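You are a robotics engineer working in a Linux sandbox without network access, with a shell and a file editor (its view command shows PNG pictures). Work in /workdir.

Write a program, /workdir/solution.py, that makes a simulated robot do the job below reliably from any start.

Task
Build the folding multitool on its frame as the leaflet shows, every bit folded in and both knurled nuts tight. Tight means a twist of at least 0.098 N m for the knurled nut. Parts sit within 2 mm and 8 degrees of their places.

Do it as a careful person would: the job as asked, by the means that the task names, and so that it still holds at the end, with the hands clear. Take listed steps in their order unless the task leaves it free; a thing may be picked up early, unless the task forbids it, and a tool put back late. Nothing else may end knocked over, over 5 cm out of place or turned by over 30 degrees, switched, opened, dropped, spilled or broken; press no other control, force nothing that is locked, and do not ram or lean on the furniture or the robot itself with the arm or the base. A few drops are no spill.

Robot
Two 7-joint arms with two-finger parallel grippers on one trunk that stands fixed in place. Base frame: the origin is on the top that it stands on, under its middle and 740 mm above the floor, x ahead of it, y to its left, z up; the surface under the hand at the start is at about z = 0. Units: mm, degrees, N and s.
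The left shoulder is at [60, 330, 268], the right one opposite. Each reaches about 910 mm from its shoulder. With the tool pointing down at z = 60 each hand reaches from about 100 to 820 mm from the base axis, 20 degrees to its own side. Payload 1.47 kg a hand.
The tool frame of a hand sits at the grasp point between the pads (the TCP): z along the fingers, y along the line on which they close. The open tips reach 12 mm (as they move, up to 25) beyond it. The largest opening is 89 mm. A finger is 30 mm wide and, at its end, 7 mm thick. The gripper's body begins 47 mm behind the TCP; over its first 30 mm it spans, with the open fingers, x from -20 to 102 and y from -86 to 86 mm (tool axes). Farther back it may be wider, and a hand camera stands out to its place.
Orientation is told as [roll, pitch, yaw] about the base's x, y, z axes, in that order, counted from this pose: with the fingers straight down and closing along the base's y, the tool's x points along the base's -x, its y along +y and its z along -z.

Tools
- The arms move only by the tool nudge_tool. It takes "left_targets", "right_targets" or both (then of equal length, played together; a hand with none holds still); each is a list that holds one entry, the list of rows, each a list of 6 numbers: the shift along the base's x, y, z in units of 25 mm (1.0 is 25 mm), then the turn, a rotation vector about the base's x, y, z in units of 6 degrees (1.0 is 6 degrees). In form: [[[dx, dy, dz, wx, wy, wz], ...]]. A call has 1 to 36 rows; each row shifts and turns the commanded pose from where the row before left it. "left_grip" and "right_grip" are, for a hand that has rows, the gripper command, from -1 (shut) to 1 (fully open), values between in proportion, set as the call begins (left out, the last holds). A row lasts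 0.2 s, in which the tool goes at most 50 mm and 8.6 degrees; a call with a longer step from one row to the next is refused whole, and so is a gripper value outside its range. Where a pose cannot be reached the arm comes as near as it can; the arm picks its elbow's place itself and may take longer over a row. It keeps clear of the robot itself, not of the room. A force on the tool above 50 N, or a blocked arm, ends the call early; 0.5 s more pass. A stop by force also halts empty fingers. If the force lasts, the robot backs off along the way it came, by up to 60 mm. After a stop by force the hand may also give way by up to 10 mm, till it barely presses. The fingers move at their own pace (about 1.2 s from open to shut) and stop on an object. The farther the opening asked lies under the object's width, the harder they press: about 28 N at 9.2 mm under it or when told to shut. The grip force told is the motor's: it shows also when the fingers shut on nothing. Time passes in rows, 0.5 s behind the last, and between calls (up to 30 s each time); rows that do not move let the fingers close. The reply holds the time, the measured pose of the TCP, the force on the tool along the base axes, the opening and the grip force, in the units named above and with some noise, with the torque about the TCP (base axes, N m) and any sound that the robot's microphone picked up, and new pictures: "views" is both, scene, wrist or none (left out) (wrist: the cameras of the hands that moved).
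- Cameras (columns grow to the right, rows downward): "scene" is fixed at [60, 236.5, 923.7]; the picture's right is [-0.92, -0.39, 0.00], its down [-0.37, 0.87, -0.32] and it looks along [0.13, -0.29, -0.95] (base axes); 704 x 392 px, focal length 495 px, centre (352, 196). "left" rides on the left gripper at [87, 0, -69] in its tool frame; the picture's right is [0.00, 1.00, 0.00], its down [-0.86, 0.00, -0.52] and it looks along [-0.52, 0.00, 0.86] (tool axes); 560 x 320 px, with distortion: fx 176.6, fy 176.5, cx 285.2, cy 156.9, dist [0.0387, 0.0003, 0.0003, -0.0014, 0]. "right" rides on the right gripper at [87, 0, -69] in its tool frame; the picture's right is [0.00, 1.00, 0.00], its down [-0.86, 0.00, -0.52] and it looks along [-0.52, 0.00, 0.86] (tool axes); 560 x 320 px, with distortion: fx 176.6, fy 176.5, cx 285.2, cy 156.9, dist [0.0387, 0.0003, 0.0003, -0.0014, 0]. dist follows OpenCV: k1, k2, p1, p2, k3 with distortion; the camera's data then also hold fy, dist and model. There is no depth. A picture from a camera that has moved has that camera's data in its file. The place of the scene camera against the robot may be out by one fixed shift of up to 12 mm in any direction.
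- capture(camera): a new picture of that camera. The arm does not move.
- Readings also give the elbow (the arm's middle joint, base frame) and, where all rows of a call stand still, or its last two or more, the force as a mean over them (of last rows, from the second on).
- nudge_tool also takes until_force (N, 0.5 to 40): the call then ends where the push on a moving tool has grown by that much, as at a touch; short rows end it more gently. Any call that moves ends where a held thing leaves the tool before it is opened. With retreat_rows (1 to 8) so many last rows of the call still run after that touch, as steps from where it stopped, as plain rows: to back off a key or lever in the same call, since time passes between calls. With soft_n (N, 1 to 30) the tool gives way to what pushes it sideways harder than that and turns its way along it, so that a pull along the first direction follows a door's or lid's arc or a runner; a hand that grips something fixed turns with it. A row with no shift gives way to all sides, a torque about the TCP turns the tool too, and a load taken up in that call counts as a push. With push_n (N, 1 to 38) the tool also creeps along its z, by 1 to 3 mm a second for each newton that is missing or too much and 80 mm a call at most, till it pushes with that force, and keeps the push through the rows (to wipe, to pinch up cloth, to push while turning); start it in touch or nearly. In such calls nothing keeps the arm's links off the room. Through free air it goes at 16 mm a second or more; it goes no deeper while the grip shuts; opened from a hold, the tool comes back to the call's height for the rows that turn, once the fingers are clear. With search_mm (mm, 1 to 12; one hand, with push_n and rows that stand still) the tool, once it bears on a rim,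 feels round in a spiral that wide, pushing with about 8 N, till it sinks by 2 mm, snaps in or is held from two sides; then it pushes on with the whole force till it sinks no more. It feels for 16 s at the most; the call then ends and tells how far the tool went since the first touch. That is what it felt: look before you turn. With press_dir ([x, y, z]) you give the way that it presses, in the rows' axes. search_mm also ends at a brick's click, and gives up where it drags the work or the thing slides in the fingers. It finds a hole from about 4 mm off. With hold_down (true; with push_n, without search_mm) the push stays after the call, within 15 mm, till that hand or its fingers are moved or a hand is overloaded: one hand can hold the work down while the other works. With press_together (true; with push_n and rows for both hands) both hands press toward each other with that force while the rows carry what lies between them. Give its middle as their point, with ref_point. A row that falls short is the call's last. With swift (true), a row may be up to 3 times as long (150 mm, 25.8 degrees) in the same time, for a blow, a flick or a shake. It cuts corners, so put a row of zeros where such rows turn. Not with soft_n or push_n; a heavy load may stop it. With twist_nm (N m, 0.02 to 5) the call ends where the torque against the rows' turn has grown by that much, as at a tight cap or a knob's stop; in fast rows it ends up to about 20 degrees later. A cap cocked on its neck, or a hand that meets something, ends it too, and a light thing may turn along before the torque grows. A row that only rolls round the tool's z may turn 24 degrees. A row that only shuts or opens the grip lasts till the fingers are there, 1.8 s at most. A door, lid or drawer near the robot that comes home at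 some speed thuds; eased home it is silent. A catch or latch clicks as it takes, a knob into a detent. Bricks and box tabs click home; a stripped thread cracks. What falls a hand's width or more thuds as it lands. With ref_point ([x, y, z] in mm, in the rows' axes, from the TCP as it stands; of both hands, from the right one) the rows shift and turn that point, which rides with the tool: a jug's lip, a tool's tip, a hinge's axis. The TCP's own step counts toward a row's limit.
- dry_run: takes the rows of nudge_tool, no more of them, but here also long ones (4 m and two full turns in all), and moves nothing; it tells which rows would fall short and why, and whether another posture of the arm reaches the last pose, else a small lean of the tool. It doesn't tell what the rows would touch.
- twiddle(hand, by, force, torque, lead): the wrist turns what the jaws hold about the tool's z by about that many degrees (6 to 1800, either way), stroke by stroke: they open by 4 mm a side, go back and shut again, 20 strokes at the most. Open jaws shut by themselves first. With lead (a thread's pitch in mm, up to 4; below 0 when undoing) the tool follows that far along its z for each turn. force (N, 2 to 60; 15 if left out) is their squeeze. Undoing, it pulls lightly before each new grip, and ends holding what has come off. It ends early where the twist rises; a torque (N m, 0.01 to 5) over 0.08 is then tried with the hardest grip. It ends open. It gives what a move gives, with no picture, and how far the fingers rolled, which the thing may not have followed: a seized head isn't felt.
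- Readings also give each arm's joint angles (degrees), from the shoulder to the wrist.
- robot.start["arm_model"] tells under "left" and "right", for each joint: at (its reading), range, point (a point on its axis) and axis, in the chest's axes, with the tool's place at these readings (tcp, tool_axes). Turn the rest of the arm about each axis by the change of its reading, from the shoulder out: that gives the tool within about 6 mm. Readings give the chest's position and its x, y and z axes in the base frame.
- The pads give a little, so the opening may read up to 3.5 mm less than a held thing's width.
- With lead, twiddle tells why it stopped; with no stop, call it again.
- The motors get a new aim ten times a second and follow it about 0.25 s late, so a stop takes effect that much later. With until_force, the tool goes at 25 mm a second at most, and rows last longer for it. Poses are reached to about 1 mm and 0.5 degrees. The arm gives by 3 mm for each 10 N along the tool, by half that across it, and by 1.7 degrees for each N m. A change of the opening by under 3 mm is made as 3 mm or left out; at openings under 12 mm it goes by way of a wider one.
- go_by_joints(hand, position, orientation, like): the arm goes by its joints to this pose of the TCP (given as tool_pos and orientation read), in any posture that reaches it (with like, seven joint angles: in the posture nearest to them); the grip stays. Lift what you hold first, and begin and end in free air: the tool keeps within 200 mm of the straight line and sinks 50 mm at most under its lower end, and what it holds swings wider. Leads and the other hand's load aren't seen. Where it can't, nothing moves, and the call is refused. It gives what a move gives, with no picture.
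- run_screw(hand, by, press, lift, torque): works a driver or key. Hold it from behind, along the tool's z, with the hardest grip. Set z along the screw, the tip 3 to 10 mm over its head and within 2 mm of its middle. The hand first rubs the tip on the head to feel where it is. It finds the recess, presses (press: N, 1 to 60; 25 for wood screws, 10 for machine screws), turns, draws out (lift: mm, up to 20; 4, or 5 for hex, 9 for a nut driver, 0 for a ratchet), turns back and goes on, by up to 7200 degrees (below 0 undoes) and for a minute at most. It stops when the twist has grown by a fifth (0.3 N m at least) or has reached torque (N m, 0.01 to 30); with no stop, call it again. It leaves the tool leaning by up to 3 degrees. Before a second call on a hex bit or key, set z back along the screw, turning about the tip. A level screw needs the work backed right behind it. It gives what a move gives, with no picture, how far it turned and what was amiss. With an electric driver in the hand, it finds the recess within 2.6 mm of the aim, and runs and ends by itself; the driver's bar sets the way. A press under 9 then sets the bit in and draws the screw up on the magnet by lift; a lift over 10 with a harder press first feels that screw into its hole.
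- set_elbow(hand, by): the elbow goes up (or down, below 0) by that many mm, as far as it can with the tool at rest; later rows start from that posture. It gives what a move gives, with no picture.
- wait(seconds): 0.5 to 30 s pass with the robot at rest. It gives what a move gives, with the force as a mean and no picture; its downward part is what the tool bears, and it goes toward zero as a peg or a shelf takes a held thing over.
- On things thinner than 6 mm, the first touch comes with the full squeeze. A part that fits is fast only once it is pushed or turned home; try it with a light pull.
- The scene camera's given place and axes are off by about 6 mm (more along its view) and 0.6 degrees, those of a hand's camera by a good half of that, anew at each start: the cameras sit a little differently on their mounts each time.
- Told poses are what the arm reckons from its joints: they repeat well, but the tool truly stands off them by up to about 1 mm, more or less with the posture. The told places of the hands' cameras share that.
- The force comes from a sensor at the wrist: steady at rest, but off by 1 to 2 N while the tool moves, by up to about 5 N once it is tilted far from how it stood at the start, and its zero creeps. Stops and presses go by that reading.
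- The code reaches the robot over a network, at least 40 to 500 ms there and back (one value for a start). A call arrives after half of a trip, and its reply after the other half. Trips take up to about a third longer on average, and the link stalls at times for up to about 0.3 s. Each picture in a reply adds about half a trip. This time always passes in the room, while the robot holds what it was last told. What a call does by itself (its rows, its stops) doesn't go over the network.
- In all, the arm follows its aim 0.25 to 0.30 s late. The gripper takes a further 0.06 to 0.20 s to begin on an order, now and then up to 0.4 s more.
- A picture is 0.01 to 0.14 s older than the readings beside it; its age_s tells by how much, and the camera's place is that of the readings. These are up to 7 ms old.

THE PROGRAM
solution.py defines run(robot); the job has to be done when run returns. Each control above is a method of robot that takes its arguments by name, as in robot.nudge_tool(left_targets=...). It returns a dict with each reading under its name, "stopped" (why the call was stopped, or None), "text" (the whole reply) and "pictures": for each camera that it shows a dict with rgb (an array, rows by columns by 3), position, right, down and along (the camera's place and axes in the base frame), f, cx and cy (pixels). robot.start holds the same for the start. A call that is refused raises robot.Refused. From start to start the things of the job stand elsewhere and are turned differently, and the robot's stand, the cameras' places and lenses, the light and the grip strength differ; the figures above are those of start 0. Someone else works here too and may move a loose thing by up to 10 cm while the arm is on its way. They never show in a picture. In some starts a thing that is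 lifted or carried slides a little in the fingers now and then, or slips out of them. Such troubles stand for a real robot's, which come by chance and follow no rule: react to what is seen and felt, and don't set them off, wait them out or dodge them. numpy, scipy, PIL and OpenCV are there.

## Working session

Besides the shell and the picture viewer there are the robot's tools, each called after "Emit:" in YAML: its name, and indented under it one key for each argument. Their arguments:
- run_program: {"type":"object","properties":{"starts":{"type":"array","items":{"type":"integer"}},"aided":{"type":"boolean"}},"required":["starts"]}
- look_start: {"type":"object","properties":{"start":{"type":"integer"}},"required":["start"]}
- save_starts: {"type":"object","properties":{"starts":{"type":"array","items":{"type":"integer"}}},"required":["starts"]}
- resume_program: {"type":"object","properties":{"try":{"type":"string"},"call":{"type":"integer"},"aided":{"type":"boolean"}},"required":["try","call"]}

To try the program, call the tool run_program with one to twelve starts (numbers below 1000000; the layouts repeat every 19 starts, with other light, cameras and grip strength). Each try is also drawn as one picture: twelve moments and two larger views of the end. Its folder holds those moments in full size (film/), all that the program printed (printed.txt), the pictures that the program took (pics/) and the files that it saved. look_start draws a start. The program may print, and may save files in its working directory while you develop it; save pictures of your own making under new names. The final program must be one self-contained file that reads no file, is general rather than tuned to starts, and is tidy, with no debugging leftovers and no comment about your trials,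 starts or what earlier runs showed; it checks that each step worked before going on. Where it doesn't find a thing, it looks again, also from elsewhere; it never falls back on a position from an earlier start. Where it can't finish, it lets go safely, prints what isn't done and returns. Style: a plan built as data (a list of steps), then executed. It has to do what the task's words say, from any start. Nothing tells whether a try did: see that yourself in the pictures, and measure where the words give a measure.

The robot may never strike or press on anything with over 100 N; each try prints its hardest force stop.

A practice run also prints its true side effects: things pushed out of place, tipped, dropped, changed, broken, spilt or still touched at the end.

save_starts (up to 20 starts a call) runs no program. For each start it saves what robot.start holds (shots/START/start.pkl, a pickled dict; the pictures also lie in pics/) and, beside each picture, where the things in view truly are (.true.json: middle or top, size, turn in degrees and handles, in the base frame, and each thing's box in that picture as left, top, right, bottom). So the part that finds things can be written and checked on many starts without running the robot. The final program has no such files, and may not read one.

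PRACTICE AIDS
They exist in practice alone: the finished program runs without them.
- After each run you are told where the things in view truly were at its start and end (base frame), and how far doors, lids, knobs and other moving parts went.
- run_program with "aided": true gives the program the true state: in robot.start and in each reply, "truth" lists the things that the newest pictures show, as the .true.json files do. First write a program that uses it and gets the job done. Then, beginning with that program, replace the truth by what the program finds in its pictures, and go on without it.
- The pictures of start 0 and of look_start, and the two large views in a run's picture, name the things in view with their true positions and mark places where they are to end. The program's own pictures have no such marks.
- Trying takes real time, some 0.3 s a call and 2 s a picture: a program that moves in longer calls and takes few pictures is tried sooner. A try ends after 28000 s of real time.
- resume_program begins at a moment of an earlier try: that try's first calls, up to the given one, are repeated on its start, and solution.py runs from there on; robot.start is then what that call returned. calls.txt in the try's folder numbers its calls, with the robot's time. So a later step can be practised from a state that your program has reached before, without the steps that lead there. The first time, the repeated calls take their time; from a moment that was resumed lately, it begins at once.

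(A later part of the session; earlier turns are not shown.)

```bash
cd /workdir && cat src/70_plan.py dev/debug.py dev/nonut.py dev/show.sh dev/poses.sh dev/lib.py dev/resume.py dev/resumed.py dev/ed.py; ls runs | tail -30
```

```text
# ---------------------------------------------------------------- the plan

Step = namedtuple('Step', 'words skill arguments')
POSTS = {LEFT: 'left', RIGHT: 'right'}
LEAFLET = [('blue', LEFT), ('green', RIGHT), ('red', LEFT), ('purple', RIGHT), ('orange', LEFT)]  # from the frame up
TRIES = 8


def make_plan():
    plan = [Step('clear the view', Job.withdraw, ()), Step('find the frame and the parts', Job.get_bearings, ())]
    for level, (colour, side) in enumerate(LEAFLET):
        plan.append(Step(f'put the {colour} bit on the {POSTS[side]} post', Job.thread, (f'{colour} bit', side, level)))
        plan.append(Step(f'fold the {colour} bit in', Job.straighten, (f'{colour} bit', side)))
        plan.append(Step(f'put a spacer on the {POSTS[-side]} post', Job.thread, ('spacer', -side, level)))
    plan.append(Step('square the bits up', Job.fold_in, ()))
    plan.append(Step('put the side plate on both posts', Job.thread, ('plate', 0, len(LEAFLET))))
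    for side, name in POSTS.items():
        plan.append(Step(f'start a nut on the {name} post', Job.start_nut, (side,)))
        plan.append(Step(f'tighten the {name} nut', Job.tighten, (side,)))
    plan.append(Step('take the hands away', Job.withdraw, ()))
    return plan


def attempt(job, action, *arguments):
    """Do something; give the trouble that it met, if any."""
    try:
        action(job, *arguments)
    except (Trouble, job.robot.Refused) as trouble:
        return trouble
    return None


def carry_out(job, step):
    for _ in range(TRIES):
        trouble = attempt(job, step.skill, *step.arguments)
        if trouble is None:
            return True
        print(f'{step.words}: {trouble}')
        while trouble is not None:
            trouble = attempt(job, Job.recover, trouble)
            trouble = trouble if isinstance(trouble, Dropped) else None
    return False


def run(robot):
    job, plan = Job(robot), make_plan()
    for index, step in enumerate(plan):
        if not carry_out(job, step):
            attempt(job, Job.withdraw)
            print('Not done: ' + '; '.join(step.words for step in plan[index:]))
            return
    print('The multitool is built and both nuts are tight.')


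# ======================= practice-only tracing
import pickle, time, traceback
LOG = open('log.txt', 'w')
np.set_printoptions(precision=2, suppress=True, linewidth=200)
STATE = {'n': 0, 'reply': {}, 'truth': [], 'calls': 0}
def log(*a): print(*a, file=LOG, flush=True)
def hook(owner, name):
    def deco(f):
        old = getattr(owner, name) if not isinstance(owner, dict) else owner[name]
        new = lambda *a, **k: f(old, *a, **k)
        owner.__setitem__(name, new) if isinstance(owner, dict) else setattr(owner, name, new)
    return deco
def fr(f): return '%s y%.1f t%.1f' % (f.origin, f.yaw, f.tilt)
def true_near(name, p):
    c = [t for t in STATE['truth'] if name.split()[0] in t['name']]
    if not c: return ''
    t = min(c, key=lambda t: apart(t['centre'], p)); return 'TRUE %s y%s t%s' % (t['centre'], t['yaw'], t['tilt'])
def held_truth(h):
    c = [t for t in STATE['truth'] if h.load.kind.name.split()[0] in t['name']]
    if not c: return ''
    mid = h.load.frame.outer([26.5 * ('bit' in h.load.kind.name), 0, -h.load.shape.thick / 2])
    t = min(c, key=lambda t: apart(t['centre'], h.pose.outer(mid))); return 'TRUEDIFF %s t%s' % ((h.pose.inner(t['centre']) - mid).round(1), t['tilt'])
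@hook(Job, 'feel_height')
def _(old, j, *a):
    z = old(j, *a); log('FELT', z); return z
@hook(Hand, 'read')
def _(old, h, reply, aim=None):
    st = old(h, reply, aim); n = h.name; STATE['reply'] = reply
    snd = [x for x in reply.get('text', '').split('\n') if 'sound' in x or 'hear' in x or 'rolled' in x]
    log('   ', n[0], 't%.0f' % reply['t'], h.pose.origin.round(1), '%.1f' % h.pose.spin, h.pose.lean[:2].round(1), 'F', reply[n + '_wrist_force'], 'M', reply[n + '_moment'], 'g', h.gap, reply[n + '_grip_force'], 'E', [round(x) for x in reply[n + '_elbow']], 'J', [round(x) for x in reply[n + '_joint angles']], (st or '')[:90], *snd)
    return st
@hook(Hand, 'reaches')
def _(old, h, *poses):
    text = h.robot.dry_run(**{f'{h.name}_targets': [rows_along(waypoints([h.aim, *poses], 120.0, 45.0)) or [[0.0]*6]]})['text']
    ok = 'every row is in reach' in text
    if not ok: log('  NOREACH', h.name, len(poses), poses[-1].origin.round(), round(poses[-1].spin), text[:260].replace('\n', ' '))
    return ok
@hook(Hand, 'look')
def _(old, h):
    cap = h.robot.capture; got = {}
    class R:
        def capture(self, **k): got.update(cap(**k)); return got
    robot, h.robot = h.robot, R()
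    try: v = old(h)
    finally: h.robot = robot
    STATE['n'] += 1; v.n = STATE['n']; STATE['truth'] = got.get('truth', [])
    b = STATE['job'].bench
    pickle.dump(dict(picture=got['pictures'][h.name], told=(v.told.origin, v.told.axes), mount=h.mount, colour=h.board_colour, pose=(h.pose.origin, h.pose.spin, h.pose.lean), gap=h.gap, truth=STATE['truth'], hand=h.name,
                     holder=b.holder and (b.holder.origin, b.holder.yaw), load=h.load and (h.load.kind.name, h.load.frame.origin, h.load.frame.axes)), open('v%03d.pkl' % v.n, 'wb'))
    log('  view', v.n)
    return v
@hook(Job, '__init__')
def _(old, j, robot): STATE['job'] = j; old(j, robot)
@hook(Job, 'calibrate_camera')
def _(old, j, h): old(j, h); log('CAL', h.name, h.mount, fr(j.bench.holder))
@hook(Bench, 'take_stock')
def _(old, b, views, kinds):
    old(b, views, kinds); log('STOCK', [(t.kind.name[:4], round(float(t.score), 2), *map(int, t.frame.origin[:2])) for t in b.loose if t.kind in kinds])
@hook(Bench, 'measure')
def _(old, b, thing, views):
    ok = old(b, thing, views); log('MEAS', thing.kind.name, thing.kind.shapes.index(thing.shape), ok, '%.2f' % thing.score, fr(thing.frame), [v.n for v in views], true_near(thing.kind.name, thing.frame.origin)); return ok
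@hook(Job, 'choose_grasp')
def _(old, j, *a):
    g = old(j, *a); log('GRASP', g.hand.name, g.pose.origin, '%.0f lean %.0f' % (g.pose.spin, g.pose.tilt), 'gap', g.gap, 'cost %.1f' % g.cost, g.proper); return g
@hook(Job, 'sight_post')
def _(old, j, h, side, yaw):
    p, v = old(j, h, side, yaw); log('POST', side, p, 'off', (p - j.bench.post(side))[:2], 'merit %.2f' % POST.merit(Frame.level(p, 0), [v])[0], v.n); return p, v
@hook(Job, 'lower_onto_post')
def _(old, j, h, *a):
    p = old(j, h, *a); log('ON', h.load.kind.name, 'miss', h.pose.origin - p[0].origin); return p
@hook(Job, 'let_go')
def _(old, j, h):
    h.load and log('LETGO', h.load.kind.name, 'foot %.1f' % h.pose.carrying(h.load.frame).outer(-h.load.shape.thick * UP)[2], 'F', STATE['reply'][h.name + '_wrist_force']); old(j, h)
@hook(Job, 'check_seat')
def _(old, j, h, v):
    e = h.pose.carrying(h.load.frame); f0 = h.load.frame
    try: s = old(j, h, v)
    except Trouble: log('SEAT slid', v.n, held_truth(h)); raise
    log('SEAT', h.load.kind.name, f0.origin, 'diff', h.pose.inner(s.origin) - f0.origin, 'yaw %.1f' % e.seeing(s).yaw, 'merit %.2f' % h.load.shape.merit(s, [v])[0], v.n, held_truth(h)); return s
@hook(Hand, 'nudge')
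def _(old, h, way, gap=None, **o):
    st = old(h, way, gap, **o)
    if 'push_n' in o: log('SEARCH', st, [x for x in STATE['reply']['text'].split('\n') if not x.startswith(('left_', 'right_', 'chest', 't:'))][:3])
    return st
@hook(Hand, 'ease')
def _(old, h, u):
    t = STATE['reply']['t']; old(h, u); log('EASE', (h.force - u)[:2], 'dt %.0f' % (STATE['reply']['t'] - t), 'left_mean force' in STATE['reply'])
@hook(Job, 'sight_bit')
def _(old, j, h, shape, folded):
    s = old(j, h, shape, folded); log('SKEW %.1f' % wrap(s.yaw - folded.yaw), 't%.0f' % s.tilt, STATE['n'], true_near([c for c in BITS if BITS[c] is shape][0], s.origin)); return s
def dump_state(job, index):
    b = job.bench
    S = dict(t=STATE['reply'].get('t'), index=index, active=job.active and job.active.name,
             hands=[(h.name, h.mount, h.board_colour, (h.camera.origin, h.camera.axes), (h.aim.origin, h.aim.spin, h.aim.lean), h.gap) for h in job.hands],
             holder=b.holder and (b.holder.origin, b.holder.axes), top=b.stack_top, pegs=b.pegs, missing={k.name: n for k, n in b.missing.items()},
             nuts={s: (h.name, p) for s, (h, p) in job.nuts.items()},
             loose=[(t.kind.name, t.frame.origin, t.frame.axes, t.score, t.kind.shapes.index(t.shape)) for t in b.loose])
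    pickle.dump(S, open('state%02d.pkl' % index, 'wb'))
@hook(globals(), 'carry_out')
def _(old, job, step):
    STATE['index'] = STATE.get('index', -1) + 1; dump_state(job, STATE['index']); return old(job, step)
@hook(globals(), 'attempt')
def _(old, job, action, *a):
    log('==', action.__name__, *a)
    t = old(job, action, *a)
    if t is not None: log('TROUBLE', t)
    return t
@hook(globals(), 'run')
def _(old, robot):
    try: old(robot)
    except Exception: log(traceback.format_exc()); print(traceback.format_exc()[-700:])

def pick_and_lay(job):
    hand = job.pick(KINDS['nut']); job.lay_down(hand); job.bench.loose.pop(); job.bench.missing[KINDS['nut']] -= 1
_plan = make_plan
def make_plan(): return [s for s in _plan() if 'nut' not in s.words][:-1] + [Step('pick nut', pick_and_lay, ())] * 2
#!/bin/bash
grep -vE "^    [lr] t|  view|NOREACH" /workdir/runs/$1/log.txt | cut -c1-${2:-170}
#!/bin/bash
# poses.sh RUN FROM_PATTERN N
awk -v p="$2" '$0~p{f=1} f' /workdir/runs/$1/log.txt | head -${3:-40} | sed -E 's/ E \[[^]]*\] J \[[^]]*\]//; s/stopped in row ([0-9]+) \([a-z ]*\): the force on the tool changed.*/TOUCH\1/; s/^ +//; s/  +/ /g' | cut -c1-${4:-150}
import sys,glob,pickle,time,os
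sys.path.insert(0,'/workdir/dev')
exec(''.join(open(f).read() for f in sorted(glob.glob('/workdir/src/*.py'))))
from crop import load,crop,sheet
np.set_printoptions(precision=2,suppress=True,linewidth=170)
def oldview(f,mount=np.zeros(6),bc=None):
    r,p=load(f); h=list(r['pictures'])[0]; s=r['state']
    A=Rotation.from_euler('xyz',s[h+'_orientation'],degrees=True).as_matrix()
    g=s[h+'_finger_gap']/2
    c=Frame(s[h+'_tool_pos'],A).outer([[-15,-g,-25.2],[-15,g,-25.2]])
    return View(p,camera_frame(p),mount,bc,c),r,h
def draw(v,items,c,w,h,k,gamma=1):
    uv=v.project(np.array(c,float)) if len(c)==3 else np.array(c,float)
    im=crop({'rgb':(255*(v.rgb/255)**gamma).astype('u1')},uv,w,h,k)
    for sh,fr in items:
        for q in v.project(sh.contour(fr,v)[0]):
            q=(q-uv+[w/2,h/2])*k
            if abs(q).max()<5000: cv2.circle(im,(int(q[0]*16),int(q[1]*16)),12,(255,0,255),-1,cv2.LINE_AA,4)
    return im
def V(d,n):
    if not os.path.isdir(d): d=glob.glob(f'/workdir/runs/{d}')[0]
    r=pickle.load(open(f'{d}/v{n:03d}.pkl','rb')); pose=Pose(*r['pose']); g=r['gap']/2
    v=View(r['picture'],Frame(*r['told']) if 'told' in r else camera_frame(r['picture']),r['mount'],r['colour'],pose.outer([[-15,-g,0],[-15,g,0]])); v.pose=pose; v.r=r; v.n=n
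    v.holder=r['holder'] and Frame.level(*r['holder'])
    v.load=r['load'] and Thing(KINDS[r['load'][0]],Frame(*r['load'][1:]))
    return v
def full(v): return np.ascontiguousarray(v.rgb[...,::-1].astype('u1'))
import sys,pickle,base64,subprocess
run,index=sys.argv[1],int(sys.argv[2]); f=f'/workdir/runs/{run}/state{index:02d}.pkl'
S=pickle.load(open(f,'rb'))
calls=[l.split() for l in open(f'/workdir/runs/{run}/calls.txt') if l[0].isdigit()]
n=min(calls,key=lambda c:abs(float(c[1])-S['t'])+0.01*(c[3] in('dry_run','capture')))
open('/workdir/dev/resumed.py','w').write(f"""
import base64
SAVED = pickle.loads(base64.b64decode({base64.b64encode(pickle.dumps(S))!r}))
def restore(robot):
    job = Job.__new__(Job); job.robot, job.bench, job.hands = robot, Bench(), []; STATE['job'] = job; b = job.bench
    for name, mount, colour, cam, aim, gap in SAVED['hands']:
        h = Hand.__new__(Hand); h.robot, h.name, h.side, h.mount, h.board_colour, h.load = robot, name, 1 if name == 'left' else -1, mount, colour, None
        h.camera, h.aim, h.pose, h.gap, h.readings, h.on_aim = Frame(*cam), Pose(*aim), Pose(*aim), gap, 1, True; job.hands.append(h)
    job.active = next((h for h in job.hands if h.name == SAVED['active']), None)
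    b.holder, b.stack_top, b.pegs = Frame(*SAVED['holder']), SAVED['top'], SAVED['pegs']
    b.missing = {{KINDS[k]: n for k, n in SAVED['missing'].items()}}
    b.loose = [Thing(KINDS[k], Frame(o, a), s, KINDS[k].shapes[i]) for k, o, a, s, i in SAVED['loose']]
    job.nuts = {{s: (next(h for h in job.hands if h.name == n), p) for s, (n, p) in SAVED.get('nuts', {{}}).items()}}
    STATE['index'] = SAVED['index'] - 1
    return job
def run(robot):
    job = restore(robot)
    try:
        for step in make_plan()[SAVED['index']:]:
            if not carry_out(job, step): print('FAILED', step.words); break
    except Exception: log(traceback.format_exc()); print(traceback.format_exc()[-500:])
""")
subprocess.run(['/workdir/dev/build.sh','debug','resumed',*sys.argv[3:]]); print('call',n)

import base64
SAVED = pickle.loads(base64.b64decode(b'gASVWFEAAAAAAAB9lCiMAXSUR0CDBMzMzMzNjAVpbmRleJRLDowGYWN0aXZllIwFcmlnaHSUjAVoYW5kc5RdlCgoaASMFm51bXB5Ll9jb3JlLm11bHRpYXJyYXmUjAxfcmVjb25zdHJ1Y3SUk5SMBW51bXB5lIwHbmRhcnJheZSTlEsAhZRDAWKUh5RSlChLAUsGhZRoCowFZHR5cGWUk5SMAmY4lImIh5RSlChLA4wBPJROTk5K/////0r/////SwB0lGKJQzB40mR4sDUAwBSu+ZXXIxLA/+jEQIB/EUB71Sz+cF7Jv8I8GXfXObA/+Z6b3azrwb+UdJRiaAloDEsAhZRoDoeUUpQoSwFLA4WUaBOMAmY0lImIh5RSlChLA2gXTk5OSv////9K/////0sAdJRiiUMMCiejQj4qtEIKl51ClHSUYmgJaAxLAIWUaA6HlFKUKEsBSwOFlGgWiUMYCgiq3TG4VcA+mJmZmZnZv1ZvLhC2yVdAlHSUYmgJaAxLAIWUaA6HlFKUKEsBSwNLA4aUaBaJQ0gqQwGRgFwYP7w1Wzyla+s/yAZpRvd+4D/r3CT8///vP6EYfvtbGh+/TDZjR+XF8T5ZnAbcRtcTP9Krk0P3fuA/6sL4PqVr67+UdJRihpRoCWgMSwCFlGgOh5RSlChLAUsDhZRoFolDGCrLXfpgP3BAzPQDQb+5RkCl4Fmiuv1SQJR0lGJHwFZm/ymasypoCWgMSwCFlGgOh5RSlChLAUsDhZRoFolDGIZ4RKx/YKy/NYuiAN7mNL8AAAAAAAAAAJR0lGKHlEdAN+ZmZmZmZnSUKIwEbGVmdJRoCWgMSwCFlGgOh5RSlChLAUsGhZRoFolDMHXBgZMn7+I/nq71E4Ba9j+2PJ1+6tIPwCt6SV9g49+/o+h54DWBwT+sxZWXaJLXP5R0lGJoCWgMSwCFlGgOh5RSlChLAUsDhZRoIYlDDAsXuUJIDsdCKRysQpR0lGJoCWgMSwCFlGgOh5RSlChLAUsDhZRoFolDGJiZmZmZeVXAEJBmmqj9ET0AAAAAAIBXQJR0lGJoCWgMSwCFlGgOh5RSlChLAUsDSwOGlGgWiUNIdNQI1BlnRj8oR/XrumbrP5PCWTsfh+A/nND9G///7z/9C16gtaRNvyfSEUNgFSc/AOxuqY9ARD+qnPGEHofgP5djw3S7Zuu/lHSUYoaUaAloDEsAhZRoDoeUUpQoSwFLA4WUaBaJQxhNYVUtaJ50QEHRpELPWn1Ax0hW6mg2ZUCUdJRiR0Bg5mOKWrfNaAloDEsAhZRoDoeUUpQoSwFLA4WUaBaJQxgBj5vmDxrSv9cmeNBwKVC/AAAAAAAAAACUdJRih5RHQDaAAAAAAAB0lGWMBmhvbGRlcpRoCWgMSwCFlGgOh5RSlChLAUsDhZRoFolDGAyAV1gwO3BAx8DV+is8RkAAAAAAAAA9QJR0lGJoCWgMSwCFlGgOh5RSlChLAUsDSwOGlGgWiUNIHY2zPeQdUj8/Y8i3/v/vvwAAAAAAAAAAPmPIt/7/7z8ejb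M95B1SPwAAAAAAAAAAAAAAAAAAAAAAAAAAAAAAAAAAAAAAAPA/lHSUYoaUjAN0b3CUR0BNAAAAAAAAjARwZWdzlGgJaAxLAIWUaA6HlFKUKEsBTQIDSwOGlGgWiUIwSAAAotmWtW0JbkDVPOhfS9pGwAAAAAAAABzAd9I7wBQObkAQqTk/3j9HwAAAAAAAABzAL11mZjEXbkDvZ1WRfKBHwAAAAAAAABzAh9jurngkbkBxI/1aC/lHwAAAAAAAABzAQZFbWH01bkBmMc3zsUZIwAAAAAAAABzAoQTXW7NJbkClbqtx8YZIwAAAAAAAABzAPHFVbXRgbkBMgcwxubdIwAAAAAAAABzAB8rhUwV5bkDCeVjWd9dIwAAAAAAAABzAgJkX7puSbkDNvOEsKOVIwAAAAAAAABzAHbdGsWWsbkAwX4mTWeBIwAAAAAAAABzA+GnMbY7FbkDxsb2XM8lIwAAAAAAAABzAMh/0IEfdbkCTs8mwdKBIw< truncated 12525 characters >Fogv9vY8BCBChbfVM1QAAAAAAAABzAHC1NUuCIY8DSgodDUxw1QAAAAAAAABzA9XGjlR+gY8AF442OgsI0QAAAAAAAABzAShYgBf60Y8BvUmM97kg0QAAAAAAAABzAQ63u6s/GY8BnwXysfrMzQAAAAAAAABzAFseIpwLVY8A7L5ZsAQczQAAAAAAAABzAmSQiaCHfY8A0lMW9AUkyQAAAAAAAABzA6lzj59jkY8BT/tDxmn8xQAAAAAAAABzAceoNHfrlY8C7SBwtRrEwQAAAAAAAABzArj8EvHviY8Dr3ThHSskvQAAAAAAAABzA5F/Fg3raY8BluBwQl0AuQAAAAAAAABzAs61mUTjOY8AVMNLcEdUsQAAAAAAAABzAuBEmAhq+Y8CRHJ69aZIrQAAAAAAAABzAU35/NaSqY8Cry3yI/YIqQAAAAAAAABzAuGfyCXeUY8CCPgKFhq8pQAAAAAAAABzAjd+J90h8Y8D6hdCk0B4pQAAAAAAAABzAToZ/8uBiY8CcGD+XgtUoQAAAAAAAABzATygRnK+CYUAAs3cE7x5ZwAAAAAAAABzAAP8nWTGHYUBMENTmxVFZwAAAAAAAABzAK3CXfiqQYUBTW4mdL4JZwAAAAAAAABzANmRWN1GdYUAe+HzQna5ZwAAAAAAAABzAZG/WTTmuYUDnlzLsotVZwAAAAAAAABzAv6BdplfCYUDzysbh/fVZwAAAAAAAABzAf5idtwbZYUBry514pA5awAAAAAAAABzA+ya+3IvxYUBjmt7cyx5awAAAAAAAABzA5IEUVR0LYkAgDFMk7yVawAAAAAAAABzAhR0rwOgkYkBoLAmU0yNawAAAAAAAABzAFVm/4Bk+YkC/iI+DihhawAAAAAAAABzAz08Sb+FVYkBoSkTOcARawAAAAAAAABzArghswntrYkCpMU3XK+hZwAAAAAAAABzA3Pn/Gjd+YkC278Y4pMRZwAAAAAAAABzAmph0WHmNYkCkuehJ/ppZwAAAAAAAABzASjEM7sSYYkBgbZ+5kGxZwAAAAAAAABzAeoys67yfYkBB/O+K2TpZwAAAAAAAABzAeI6R+ieiYkAbDMHNcQdZwAAAAAAAABzAsNgWNfKfYkBrURJ5ANRYwAAAAAAAABzAYIhuyi2ZYkBhec/SLKJYwAAAAAAAABzA1QYCaRKOYkDEtBnVkHNYwAAAAAAAABzA4gNMdPt+YkAq0/cArElYwAAAAAAAABzAt0XlFGVsYkAkt9gK1yVYwAAAAAAAABzAYGPvOuhWYkAvrFPGOAlYwAAAAAAAABzA2QyzszU/YkCbak+svPRXwAAAAAAAABzARujjehAmYkCxyIdJC+lXwAAAAAAAABzA9KVLdkcMYkBvw7fThOZXwAAAAAAAABzAJ9Fsz67yYUAp0/oRPu1XwAAAAAAAABzAuYDUIRnaYUA9Cdex//xXwAAAAAAAABzAmHQ2tlDDYUB8om4OSBVYwAAAAAAAABzA9e4FAhGvYUBHszdbTzVYwAAAAAAAABzA4xMKoQCeYUDf6/APDlxYwAAAAAAAABzAVeyA+quQYUAK5/xgRYhYwAAAAAAAABzAvpTgvYCHYUAGqnJ+ibhYwAAAAAAAABzAKAJYXMqCYUBkoJRFTetYwAAAAAAAABzALIs/6dHkVUBxLmpkWxFZwAAAAAAAABzAQi4vmD7pVUBXKD7/2URZwAAAAAAAABzAo6rFZUTyVUClgeX/vXdZwAAAAAAAABzAknUiudD/VUCUFo+BnqlZwAAAAAAAABzAyxZ+pccRVkBWw0a2FNpZwAAAAAAAABzAR/K4IwQoVkB98dq6vAhawAAAAAAAABzAS0mtXlhCVkDe8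75kNjVawAAAAAAAABzAwSOnEY5gVkD71EEIJl9awAAAAAAAABzA4mo/+GaCVkBsCoE1NYZawAAAAAAAABzAqaezTp2nVkCzmZFqE6pawAAAAAAAABzAC9yxYeTPVkCzdnC5dspawAAAAAAAABzAyBNwLOn6VkCqFGRgHOdawAAAAAAAABzAZtLJA1MoV0DrFJVTyf9awAAAAAAAABzAU6wCTcRXV0Bpd8K2ShRbwAAAAAAAABzAXFi1PtuIV0BGcxZGdiRbwAAAAAAAABzAlY5hqjK7V0Aq5EOtKjBbwAAAAAAAABzAG0X5zGLuV0ChvTjMTzdbwAAAAAAAABzA326/JAIiWEAg7Nfo1jlbwAAAAAAAABzAVWq/SqZVWEAEJVTNujdbwAAAAAAAABzAQOQczuSIWEAEFe3S/zBbwAAAAAAAABzA7yR4D1S7WEA/yvjYsyVbwAAAAAAAABzATpSiGozsWEDC00so7hVbwAAAAAAAABzA97rifCccWUCSBTtDzwFbwAAAAAAAABzAih0OFsRJWUCYzZmigOlawAAAAAAAABzAkfTJ4gN1WUBpNT9gNM1awAAAAAAAABzAwOBRvo2dWUDJwcHPJK1awAAAAAAAABzAIDQ1Gg7DWUCvCD8GlIlawAAAAAAAABzAyRiQqjflWUAfySZSy2JawAAAAAAAABzAOppdBcQDWkBCQyKkGjlawAAAAAAAABzAsy6aM3QeWkDBP0/q1wxawAAAAAAAABzAKJsLMxE1WkBFZCJfXt5ZwAAAAAAAABzA4bGiZ2xHWkCo5V3NDa5ZwAAAAAAAABzAHDmN+19VWkBZKqDKSXxZwAAAAAAAABzAsvUxLc9eWkBaUyHqeElZwAAAAAAAABzAlRx2iqZjWkCwvkbpAxZZwAAAAAAAABzAOwDSGNxjWkASSsDXVOJYwAAAAAAAABzAJF3iaW9fWkAqUOw81q5YwAAAAAAAABzAw+BLnGlWWkDc9kQ88ntYwAAAAAAAABzA1RXvSN1IWkDtYZu6EUpYwAAAAAAAABzAm3STXOY2WkArteOFmxlYwAAAAAAAABzAH5lY3qkgWkAJh0+B8+pXwAAAAAAAABzAG0Jko1UGWkCkhGvXeb5XwAAAAAAAABzApWdq8B/oWUCHo+gzipRXwAAAAAAAABzAhCDSCUfGWUAWbqkGe21XwAAAAAAAABzAveNdsxChWUDO3pjRnElXwAAAAAAAABzAWa9foMl4WUDPAbqCOSlXwAAAAAAAABzAnneh1cRNWUDXY8bbkwxXwAAAAAAAABzAALlH/logWUCXY5Xo5vNWwAAAAAAAABzAFN8OtenwWEAYAWiFZd9WwAAAAAAAABzACjNcw9K/WEA7BRT2Oc9WwAAAAAAAABzA0fyvV3uNWEBYlOaOhcNWwAAAAAAAABzAS0YYNUtaWEDguvFvYLxWwAAAAAAAABzAiBxS3asmWEBhjFJT2blWwAAAAAAAABzAESFStwfzV0B9U9Zu9btWwAAAAAAAABzAJ6f0M8m/V0B+Yz1psMJWwAAAAAAAABzAd2aZ8lmNV0BCrjFj/M1WwAAAAAAAABzAGfdu5yFcV0DApN4Twt1WwAAAAAAAABzAb9AuhYYsV0Dvcu/44PFWwAAAAAAAABzA3W0D7On+VkDqqpCZLwpXwAAAAAAAABzA1ZZHH6rTVkAYQ+vbeyZXwAAAAAAAABzApKq/QyCrVkC5tmhsi0ZXwAAAAAAAABzAR1fc55+FVkDTb+s1HGpXwAAAAAAAABzAnXKBV3ZjVkBjrwPq5JBXwAAAAAAAABzALPGz/OlEVkA/NQiYlbpXwAAAAAAAABzAs1x3zjkqVkDAONtR2OZXwAAAAAAAABzAPPAFz5wTVkA8FAjdURVYwAAAAAAAABzAhdlumkEBVkDaksxuokVYwAAAAAAAABzAS1KEBk7zVUAuTopxZndYwAAAAAAAABzAspXf1N7pVUAoJQlSN6pYwAAAAAAAABzA0m6bdwflVUDTueNSrN1YwAAAAAAAABzANGEwJqFNY8Cl519PWy1OQAAAAAAAABzAKVo+vTs0Y8CMV8tY6D9OQAAAAAAAABzA0FeNzRIcY8DpmQuNTGROQAAAAAAAABzAA2wVIe0FY8CWtO19XJlOQAAAAAAAABzALVkz8oDyYsA4CBeSY91OQAAAAAAAABzAIgdHEG7iYsDHN2ENMi5PQAAAAAAAABzAZqbGvDjWYsApOWEOL4lPQAAAAAAAABzAdccJa0XOYsBbCxPtbetPQAAAAAAAABzAyzfGhdXKYsCXjmol4yhQQAAAAAAAABzAZzrPVAXMYsAEYNsGd1xQQAAAAAAAABzAv+FjFMvRYsCHLqk4yo5QQAAAAAAAABzAKimHRffbYsAnP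UCnPr5QQAAAAAAAABzAf7rMNDbqYsAzqrbcTelQQAAAAAAAABzAY9oKqxL8YsCUNYeNlQ5RQAAAAAAAABzAMd3OsfkQY8AsgLn74ixRQAAAAAAAABzAHo+UTD8oY8CZtMXSPENRQAAAAAAAABzAAxHj/yNBY8D56BQr61BRQAAAAAAAABzAWovT+NpaY8D+XS5zfVVRQAAAAAAAABzAEDVeopB0Y8CrHO8NzlBRQAAAAAAAABzAafBCcnGNY8BP/AaIA0NRQAAAAAAAABzAQjWZtbCkY8BclMhajyxRQAAAAAAAABzAltkVJY+5Y8A28H1GKg5RQAAAAAAAABzAkXDkCmHLY8D0S0RizuhQQAAAAAAAABzAY4p+x5PZY8Bpp0oSr71QQAAAAAAAABzA5ucXiLLjY8CngJYmL45QQAAAAAAAABzANiDZB2rpY8AuW5lz1VtQQAAAAAAAABzAva0DPYvqY8DJLWxCQChQQAAAAAAAABzA+wL62wznY8CubhgAMOpPQAAAAAAAABzAMCO7owvfY8BOZVEyA4hPQAAAAAAAABzA/3BcccnSY8A6w37lIS1PQAAAAAAAABzABNUbIqvCY8BZvrHdd9xOQAAAAAAAABzAoEF1VTWvY8AfamnQnJhOQAAAAAAAABzABSvoKQiZY8DVxooPv2NOQAAAAAAAABzA2qJ/F9qAY8CyWH6XkT9OQAAAAAAAABzAm0l1EnJnY8Bb/RkUPi1OQAAAAAAAABzAppp7KckPbkBbjE08gcsiQAAAAAAAABzAPax+2YoUbkAmSQnDhDUhQAAAAAAAABzASG+q1cAdbkBPhSSzSmcfQAAAAAAAABzAjRVgVB8rbkCr3KX1k6QcQAAAAAAAABzAd2QpVTg8bkA83iQunDkaQAAAAAAAABzA1WnSKX9QbkBSl85CSDoYQAAAAAAAABzANCvw+0xnbkAGGc1uB7cWQAAAAAAAABzAHiGgKeZ/bkBp8/cITLwVQAAAAAAAABzAv3NhTYCZbkAh63caJVIVQAAAAAAAABzA4Rtpv0izbkC3rwMQ/HsVQAAAAAAAABzArX/qWmvMbkA+xkqneDgWQAAAAAAAABzAcv+eTxnkbkCDOYr/i4EXQAAAAAAAABzAeSRyx4/5bkB1ckByokwZQAAAAAAAABzAGP+gKR4Mb0B4gdyZ+oobQAAAAAAAABzANCHGxysbb0DEtVq6HioeQAAAAAAAABzAKncexjwmb0AK1GxSPoogQAAAAAAAABzAHFqmFvYsb0BI0jOaCxkiQAAAAAAAABzAPYpNZiAvb0BIEtTXpbQjQAAAAAAAABzAGZYt5Kksb0CJbKBb0k8lQAAAAAAAABzA4Ssh1KYlb0AFQMD8Wd0mQAAAAAAAABzABywG6FAab0AKVP7VdVAoQAAAAAAAABzANnMGZQULb0Csh+BmOJ0pQAAAAAAAABzAn1cpJEL4bkCRAwa477gqQAAAAAAAABzAElHYhqHibkCKXUdbfZorQAAAAAAAABzANMuegNXKbkCAHYZzoTosQAAAAAAAABzAhNH43qGxbkBeztBaNpQsQAAAAAAAABzA+whA/tWXbkAaHBD8WqQsQAAAAAAAABzAU/d+H0Z+bkChIseDimosQAAAAAAAABzAHhYBlsRlbkB52fmkoOgrQAAAAAAAABzAinfBBBtPbkDGKxlPyiIrQAAAAAAAABzA9i9X4wM7bkDA98FSYx8qQAAAAAAAABzAo3uyfyQqbkDawP4PwuYoQAAAAAAAABzAxpr6rQcdbkBRe4jc8oInQAAAAAAAABzAJaNDUhkUbkAkYXlWZf8lQAAAAAAAABzAqRjT6KIPbkAb/rZLjmgkQAAAAAAAABzAG5fmOIZ/Z0D/eCwfsC8iQAAAAAAAABzAs/i3Xf2BZ0AeLoCCGZQgQAAAAAAAABzASrbvR8CGZ0AyiBSOaPsdQAAAAAAAABzAGmosJ8WNZ0BTaackjN8aQAAAAAAAABzAb1/Jg/2WZ0A/O5wuBtsXQAAAAAAAABzATmGwXFaiZ0BHeIf3DvQUQAAAAAAAABzAJnWFTrivZ0DNlbTeoTASQAAAAAAAABzA3sTbwwe/Z0BGbXwF4iwPQAAAAAAAABzAp1sQLiXQZ0C7YUUIs1UKQAAAAAAAABzAz4VVRu3iZ0CzHQ/usOUFQAAAAAAAABzAgsJoVjn3Z0AmOOs1AeYBQAAAAAAAABzAE2ldiN8MaEDqHvy2w738PwAAAAAAABzANYvXPLMjaEAuk/WzMK/2PwAAAAAAABzANlgFZ4U7aEA5KaZexazxPwAAAAAAABzAem6Z7SRUaEAY5/v5qYHrPwAAAAAAABzAADj+D19taECobYat6eblPwAAAAAAABzA2rrxzv+GaEBl7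OYY15TiPwAAAAAAABzA/z+yV9KgaECZKyZfSpLhPwAAAAAAABzAE+necKG6aEAW5+ppWOHiPwAAAAAAABzAR8sr6DfUaECYdA6fTn/mPwAAAAAAABzAenEHAGHtaEBrFQ5wuGTsPwAAAAAAABzAtsVP3OgFaUCvcvFbt0LyPwAAAAAAABzASlI27ZwdaUBOFcpjWGj3PwAAAAAAABzAOIh3V0w0aUAwTPF2o5j9PwAAAAAAABzA0zwOWchJaUBRLbiMa2MCQAAAAAAAABzArc6TqeRdaUATDlU7E3IGQAAAAAAAABzAukyG1XdwaUC8ol/x6+8KQAAAAAAAABzAKX64k1uBaUD92eKps9MPQAAAAAAAABzAKLE7FG2QaUB7KPEiq4kSQAAAAAAAABzAaKkgSI2daUBQEDMpAVIVQAAAAAAAABzADcl7IaGoaUBVgGGqHz0YQAAAAAAAABzAZ4Eoy5GxaUAFiJS3AkUbQAAAAAAAABzAaBvZ10y4aUDR+l4Wa2MeQAAAAAAAABzAg9cRaMS8aUC/eYmQ9cggQAAAAAAAABzA6xvBRu++aUCB0VkD+mQiQAAAAAAAABzAOcE5/Mi+aUAPi6KncQIkQAAAAAAAABzAol9o11G8aUDx1U5ECJ4lQAAAAAAAABzACqIw7Y63aUD2v8R/bTQnQAAAAAAAABzAO+7zDYqwaUBmT3u0W8IoQAAAAAAAABzA5fhWsVGnaUBw5oCvnkQqQAAAAAAAABzABvdv2PibaUDrRwtLGrgrQAAAAAAAABzAMOOa5paOaUAouXTX0BktQAAAAAAAABzAd5NEcUd/aUDN6G9F6WYuQAAAAAAAABzArvwPBypuaUCgq70EtZwvQAAAAAAAABzAhtLK7mFbaUBRnqXFWlwwQAAAAAAAABzA0pW33hVHaUADG6q8UNwwQAAAAAAAABzAQe/CrG8xaUAQwPenNE0xQAAAAAAAABzAIM1I+JsaaUDUKCjYHa4xQAAAAAAAABzAHQAbzskCaUBzH32NRP4xQAAAAAAAABzA2umGRyrqaEDXopeTAz0yQAAAAAAAABzAViAiJfDQaECaTvuV2WkyQAAAAAAAABzAep0uZk+3aECsSqAqaoQyQAAAAAAAABzAVRhu3XydaECqUG6QfowyQAAAAAAAABzAQm9BxK2DaEDPKhggBoIyQAAAAAAAABzADY30TBdqaEBrDm9uFmUyQAAAAAAAABzA2+YYNe5QaEBjEecf6zUyQAAAAAAAABzAn5LQWGY4aEDdaqht5fQxQAAAAAAAABzADAbqR7IgaECy4Cpdi6IxQAAAAAAAABzAHNCo3QIKaEA8bfirhj8xQAAAAAAAABzAghsS3Ib0Z0BlfNBxo8wwQAAAAAAAABzAqImMi2rgZ0BF4Px7zkowQAAAAAAAABzAmwuaX9fNZ0BQG3fKJnYvQAAAAAAAABzAK9pnofO8Z0CPTVbcND0uQAAAAAAAABzALKfkIOKtZ0DRb1Y1TO0sQAAAAAAAABzA7a7/7MGgZ0DnezUyIYkrQAAAAAAAABzAR4+kE66VZ0DkQ57xkRMqQAAAAAAAABzA79b3ab2MZ0AcwARroI8oQAAAAAAAABzA7TxHXQKGZ0Cmhp87bAAnQAAAAAAAABzA04AOzYqBZ0BPikU2LGklQAAAAAAAABzAaTxf7l9/Z0COMnXDJ80jQAAAAAAAABzAAke5LHPuaMCa9udh+hJOQAAAAAAAABzA+D/Hww3VaMCCZlNrhyVOQAAAAAAAABzAnz0W1OS8aMDeqJOf60lOQAAAAAAAABzA0VGeJ7+maMCKw3WQ+35OQAAAAAAAABzA/D68+FKTaMAsF5+kAsNOQAAAAAAAABzA8ezPFkCDaMC7Rukf0RNPQAAAAAAAABzANoxPwwp3aMAdSOkgzm5PQAAAAAAAABzARa2ScRdvaMBQGpv/DNFPQAAAAAAAABzAmh1PjKdraMARlq6ushtQQAAAAAAAABzANyBYW9dsaMB/Zx+QRk9QQAAAAAAAABzAjsfsGp1yaMABNu3BmYFQQAAAAAAAABzA+A4QTMl8aMCiRIQwDrFQQAAAAAAAABzAT6BVOwiLaMCtsfplHdxQQAAAAAAAABzAMsCTseScaMAOPcsWZQFRQAAAAAAAABzAAcNXuMuxaMCmh/2Esh9RQAAAAAAAABzA7XQdUxHJaMATvAlcDDZRQAAAAAAAABzA0fZrBvbhaMBz8Fi0ukNRQAAAAAAAABzAKnFc/6z7aMB5ZXL8TEhRQAAAAAAAABzA3xrnqGIVacAlJDOXnUNRQAAAAAAAABzAN9bLeEMuacDJA0sR0zVRQAAAAAAAABzAERsivIJFacDWmwzkXh9RQAAAAAAAABzAZb+eK2FaacCw9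8HP+QBRQAAAAAAAABzAX1ZtETNsacBuU4jrndtQQAAAAAAAABzAMnAHzmV6acDkro6bfrBQQAAAAAAAABzAtM2gjoSEacAhiNqv/oBQQAAAAAAAABzABQZiDjyKacCpYt38pE5QQAAAAAAAABzAjJOMQ12LacBDNbDLDxtQQAAAAAAAABzAyuiC4t6HacCkfaASz89PQAAAAAAAABzAAAlEqt1/acBCdNlEom1PQAAAAAAAABzAz1bld5tzacAu0gb4wBJPQAAAAAAAABzA1LqkKH1jacBNzTnwFsJOQAAAAAAAABzAbyf+WwdQacATefHiO35OQAAAAAAAABzA0xBxMNo5acDK1RIiXklOQAAAAAAAABzAqogIHqwhacCoZwaqMCVOQAAAAAAAABzAai/+GEQIacBQDKIm3RJOQAAAAAAAABzA9PtDgBoMaMDClA787rhXwAAAAAAAABzAiYqUKtAQaMBlz+nwKoZXwAAAAAAAABzAYAsBufoZaMDS9xpP5lVXwAAAAAAAABzAQuLzv04naMCrmaA9rilXwAAAAAAAABzAHAoYlV44aMAsBZOS7gJXwAAAAAAAABzAuBuu1Z1MaMBUb3oh5uJWwAAAAAAAABzArSOm6WVjaMBvTf17nMpWwAAAAAAAABzA7AxeXvt7aMCzuDd52bpWwAAAAAAAABzARBP27JOVaMBUr2/JHrRWwAAAAAAAABzAmd+o+lyvaMCnjP/Ko7ZWwAAAAAAAABzA2v6oXYLIaMD2vcLCU8JWwAAAAAAAABzAuZnRLjXgaMAVM6mGztZWwAAAAAAAABzAQcwOcLL1aMAtCfaUa/NWwAAAAAAAABzAcB7GUEkIacCCCLt+PxdXwAAAAAAAABzAGvet3GAXacAr6QB5I0FXwAAAAAAAABzAeIZR5nwiacBtV1nWvm9XwAAAAAAAABzAvgfOBEIpacCfAOUakqFXwAAAAAAAABzAfm3yg3gracA3tqZPA9VXwAAAAAAAABzA0fWULg4pacACe7kvawhYwAAAAAAAABzAlHNj5BYiacD9hv7CIjpYwAAAAAAAABzAOKBd9ssWacA+l1P2kGhYwAAAAAAAABzAJ+46T4oHacCGLXbBN5JYwAAAAAAAABzAxznkds/0aMCEDWVuwLVYwAAAAAAAABzANOWTiTXfaMB2EjidBtJYwAAAAAAAABzAJerOQ27HaMAtjcypIeZYwAAAAAAAABzA8UX4Sz2uaMAWKvQlbPFYwAAAAAAAABzAJqZ/6HGUaMAxYKAqifNYwAAAAAAAABzA//5oVuB6aMAno0pUZ+xYwAAAAAAAABzA9L399lpiaMDuwwdSQdxYwAAAAAAAABzAC07IjKtLaMBtRK0CnMNYwAAAAAAAABzALNR8v4w3aMCCkI0vQqNYwAAAAAAAABzAV3MqHKQmaMAPje4HPnxYwAAAAAAAABzAgcwRw3wZaMC8StuS0E9YwAAAAAAAABzAYqro7oIQaMBjyLVdZx9YwAAAAAAAABzAwcpVegAMaMC8l268kOxXwAAAAAAAABzAsOasZj6YXcAl0IAASaZXwAAAAAAAABzA2QNOu6mhXcDIClz1hHNXwAAAAAAAABzAiAUn2P6zXcA1M41TQENXwAAAAAAAABzATLMM5qbOXcAP1RJCCBdXwAAAAAAAABzAAANVkMbwXcCOQAWXSPBWwAAAAAAAABzANyaBEUUZXsC4quwlQNBWwAAAAAAAABzAJDZxOdVGXsDSiG+A9rdWwAAAAAAAABzAnwjhIgB4XsAW9Kl9M6hWwAAAAAAAABzATxURQDGrXsC36uHNeKFWwAAAAAAAABzA+a12W8PeXsAJyHHP/aNWwAAAAAAAABzAfOx2IQ4RX8BZ+TTHra9WwAAAAAAAABzAOSLIw3NAX8B4bhuLKMRWwAAAAAAAABzASYdCRm5rX8CQRGiZxeBWwAAAAAAAABzAqCuxB5yQX8DlQy2DmQRXwAAAAAAAABzA/NyAH8uuX8COJHN9fS5XwAAAAAAAABzAuPvHMgPFX8DQksvaGF1XwAAAAAAAABzAQ/7Ab43SX8ACPFcf7I5XwAAAAAAAABzAw8kJbvrWX8Ca8RhUXcJXwAAAAAAAABzAa9pOwyXSX8Bltis0xfVXwAAAAAAAABzA8NXrLjfEX8BgwnDHfCdYwAAAAAAAABzANy/gUqGtX8Cg0sX66lVYwAAAAAAAABzAFsuaBB6PX8DoaOjFkX9YwAAAAAAAABzAVmLtU6hpX8DjSNdyGqNYwAAAAAAAABzAMLlMeXQ+X8DZTaqhYL9YwAAAAAAAABzAE8PC7eUOX8CMyD6ue9NYwAAAAAAAABzAqHoV/oPcXsB5ZWYqxt5YwAAAAAAAABzAFjskN+2oXsCUm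xIv4+BYwAAAAAAAABzAxuz2Esp1XsCK3rxYwdlYwAAAAAAAABzAsGogVL9EXsBR/3lWm8lYwAAAAAAAABzA3oq1f2AXXsDMfx8H9rBYwAAAAAAAABzAIJce5SLvXcDly/8znJBYwAAAAAAAABzAeNV5nlHNXcByyGAMmGlYwAAAAAAAABzAyYdI7AKzXcAfhk2XKj1YwAAAAAAAABzAjkP2Qw+hXcDGAyhiwQxYwAAAAAAAABzASYTQWgqYXcAf0+DA6tlXwAAAAAAAABzAlHSUYowHbWlzc2luZ5R9lCiMCGJsdWUgYml0lEsAjAlncmVlbiBiaXSUSwCMB3JlZCBiaXSUSwCMCnB1cnBsZSBiaXSUSwCMCm9yYW5nZSBiaXSUSwCMBnNwYWNlcpRLAIwFcGxhdGWUSwCMA251dJRLAnWMBWxvb3NllF2UKChohWgJaAxLAIWUaA6HlFKUKEsBSwOFlGgWiUMY0RiSmyMYckAa1YwppbCCwAAAAAAAADRAlHSUYmgJaAxLAIWUaA6HlFKUKEsBSwNLA4aUaBaJQ0gAAAAAAADwPwAAAAAAAAAAAAAAAAAAAAAAAAAAAAAAAAAAAAAAAPA/AAAAAAAAAAAAAAAAAAAAAAAAAAAAAAAAAAAAAAAA8D+UdJRiaAeMBnNjYWxhcpSTlGgTjAJmOJSJiIeUUpQoSwNoF05OTkr/////Sv////9LAHSUYkMIQyEskfgqxT+UhpRSlEsAdJQoaIZoCWgMSwCFlGgOh5RSlChLAUsDhZRoFolDGISsM6tr33FApO0OV5FtQUAAAAAAAAA0QJR0lGJoCWgMSwCFlGgOh5RSlChLAUsDSwOGlGgWiUNIAAAAAAAAsDwAAAAAAADwvwAAAAAAAAAAAAAAAAAA8D8AAAAAAACwPAAAAAAAAAAAAAAAAAAAAAAAAAAAAAAAAAAAAAAAAPA/lHSUYmiXaJpDCHpXGAxBrMU/lIaUUpRLAHSUKGiHaAloDEsAhZRoDoeUUpQoSwFLA4WUaBaJQxgyDT2RngxrQDMq3RAIPVVAAAAAAAAALkCUdJRiaAloDEsAhZRoDoeUUpQoSwFLA0sDhpRoFolDSAAAAAAAAPA/AAAAAAAAAAAAAAAAAAAAAAAAAAAAAAAAAAAAAAAA8D8AAAAAAAAAAAAAAAAAAAAAAAAAAAAAAAAAAAAAAADwP5R0lGJol2iaQwjJaeCCEMfrP5SGlFKUSwB0lChoh2gJaAxLAIWUaA6HlFKUKEsBSwOFlGgWiUMYlOon3WafXUBQRTpGzBhUwAAAAAAAAC5AlHSUYmgJaAxLAIWUaA6HlFKUKEsBSwNLA4aUaBaJQ0gAAAAAAADwPwAAAAAAAAAAAAAAAAAAAAAAAAAAAAAAAAAAAAAAAPA/AAAAAAAAAAAAAAAAAAAAAAAAAAAAAAAAAAAAAAAA8D+UdJRiaJdomkMI7Ak0sAQo5j+UhpRSlEsAdJQoaIdoCWgMSwCFlGgOh5RSlChLAUsDhZRoFolDGDINPZGe3GdAjUo3BEKPcEAAAAAAAAAuQJR0lGJoCWgMSwCFlGgOh5RSlChLAUsDSwOGlGgWiUNIAAAAAAAA8D8AAAAAAAAAAAAAAAAAAAAAAAAAAAAAAAAAAAAAAADwPwAAAAAAAAAAAAAAAAAAAAAAAAAAAAAAAAAAAAAAAPA/lHSUYmiXaJpDCBH2EUIdH9Q/lIaUUpRLAHSUZXUu'))
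def restore(robot):
    job = Job.__new__(Job); job.robot, job.bench, job.hands = robot, Bench(), []; STATE['job'] = job; b = job.bench
    for name, mount, colour, cam, aim, gap in SAVED['hands']:
        h = Hand.__new__(Hand); h.robot, h.name, h.side, h.mount, h.board_colour, h.load = robot, name, 1 if name == 'left' else -1, mount, colour, None
        h.camera, h.aim, h.pose, h.gap, h.readings, h.on_aim = Frame(*cam), Pose(*aim), Pose(*aim), gap, 1, True; job.hands.append(h)
    job.active = next((h for h in job.hands if h.name == SAVED['active']), None)
    b.holder, b.stack_top, b.pegs = Frame(*SAVED['holder']), SAVED['top'], SAVED['pegs']
    b.missing = {KINDS[k]: n for k, n in SAVED['missing'].items()}
    b.loose = [Thing(KINDS[k], Frame(o, a), s, KINDS[k].shapes[i]) for k, o, a, s, i in SAVED['loose']]
    STATE['index'] = SAVED['index'] - 1
    return job
def run(robot):
    job = restore(robot)
    try:
        for step in make_plan()[SAVED['index']:]:
            if not carry_out(job, step): print('FAILED', step.words); break
    except Exception: log(traceback.format_exc()); print(traceback.format_exc()[-500:])
def sub(f,*pairs):
    s=open(f).read()
    for a,b in zip(pairs[::2],pairs[1::2]):
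        assert s.count(a)==1,(f,a,s.count(a))
        s=s.replace(a,b)
    open(f,'w').write(s)
def between(f,a,b,new):
    s=open(f).read(); i=s.index(a); j=s.index(b,i) if b else len(s)
    open(f,'w').write(s[:i]+new+s[j:])
019_start2
019_start7
020_start2
021_start3
021_start4
021_start7
022_start3
022_start4
023_start3
023_start4
024_start3
025_start3
026_start0
026_start1
026_start14
026_start5
026_start6
026_start9
027_start1
027_start10
027_start11
027_start12
027_start15
027_start16
027_start17
027_start18
027_start2
027_start6
027_start8
027_start9
```

```bash
cd /workdir && grep -n "TROUBLE" runs/027_start10/log.txt | head -4 | cut -c1-200; n=$(grep -n "TROUBLE" runs/027_start10/log.txt | sed -n 2p | cut -d: -f1); sed -n "$((n-22)),$((n+2))p" runs/027_start10/log.txt | sed -E 's/ E \[[^]]*\] J \[[^]]*\]//' | cut -c1-190
```

```text
191:TROUBLE the green bit slipped out of the fingers
226:TROUBLE the left arm was stopped: stopped in row 4 (left hand): the force on the tool passed its limit at 50 N (the readings are from after the stop); the commanded pose is now the measured one
244:TROUBLE the left arm was stopped: stopped in row 4 (left hand): the force on the tool passed its limit at 50 N (the readings are from after the stop); the commanded pose is now the measured one
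262:TROUBLE the left arm was stopped: stopped in row 4 (left hand): the force on the tool passed its limit at 50 N (the readings are from after the stop); the commanded pose is now the measured one
  view 36
    r t307 [ 289.2 -136.7  169.7] -89.7 [0.1 0.1] F [-0.3, 0.3, 0.8] M [-0.03, -0.04, 0.01] g 88.8 0.1 
    r t309 [ 289.3 -136.2  169.7] -89.7 [-0.   0.1] F [-0.3, 0.2, 0.5] M [-0.02, -0.04, 0.01] g 88.8 0.1 
  view 37
    r t312 [ 289.5 -316.9  170. ] -90.1 [0.1 0.1] F [-0.1, 0.2, 0.6] M [-0.02, 0.0, 0.02] g 88.8 0.1 
    r t313 [ 289.5 -316.8  170. ] -90.1 [0. 0.] F [-0.1, 0.2, 0.6] M [-0.02, -0.01, 0.02] g 88.8 0.1 
  view 38
STOCK [('gree', 0.82, 247, 171)]
== thread green bit -1 1
    r t317 [ 349.8 -399.4  169.7] -135.0 [-0.1 -0.1] F [-0.2, 0.0, 0.7] M [0.01, -0.03, 0.01] g 88.8 0.1 
GRASP left [241.88 173.68  14.5 ] 160 lean 0 gap 20 cost 64.7 True
    l t321 [217.9 182.6  76. ] 159.9 [ 0.3 -0. ] F [0.2, 0.1, -0.2] M [-0.03, 0.03, -0.01] g 20.4 0.0 
    l t322 [218.1 182.5  76.1] 159.9 [0.1 0.1] F [0.1, 0.0, -0.3] M [-0.01, 0.02, -0.01] g 20.4 0.1 
    l t323 [219.1 181.6  76.1] 159.9 [0.2 0. ] F [0.2, 0.1, -0.2] M [-0.03, 0.04, -0.01] g 20.4 0.0 
  view 39
    l t326 [242.  173.2  76.3] 160.3 [-0.2 -0.2] F [0.4, -0.4, 0.0] M [0.03, 0.06, -0.02] g 20.4 0.1 
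    l t327 [242.  173.3  75.9] 160.3 [-0.2 -0.2] F [0.2, -0.1, -0.4] M [0.01, 0.04, -0.02] g 20.4 0.1 
  view 40
MEAS green bit 0 True 1.79 [246.32 174.12  14.  ] y-15.7 t0.0 [39, 40] TRUE [272.0, 167.0, 12.0] y-16.0 t0
GRASP left [246.32 174.12  10.2 ] 164 lean 0 gap 20 cost 62.5 True
    l t330 [246.  173.8  75.7] 164.3 [-0.2 -0.2] F [0.1, 0.1, 0.0] M [-0.02, 0.01, -0.01] g 20.4 0.0 
    l t332 [246.  174.1  28.4] 164.2 [-0.1  0.1] F [-0.7, 0.3, 2.1] M [-0.06, 0.03, -0.03] g 20.4 0.5 stopped in row 4 (left hand): the force on the tool passed its limit at 50 N (the readin
TROUBLE the left arm was stopped: stopped in row 4 (left hand): the force on the tool passed its limit at 50 N (the readings are from after the stop); the commanded pose is now the measured 
== recover the left arm was stopped: stopped in row 4 (left hand): the force on the tool passed its limit at 50 N (the readings are from after the stop); the commanded pose is now the measur
    l t334 [245.8 174.   29.4] 164.3 [0.  0.1] F [0.4, -0.1, -0.2] M [0.0, 0.07, -0.02] g 20.4 0.1 
```

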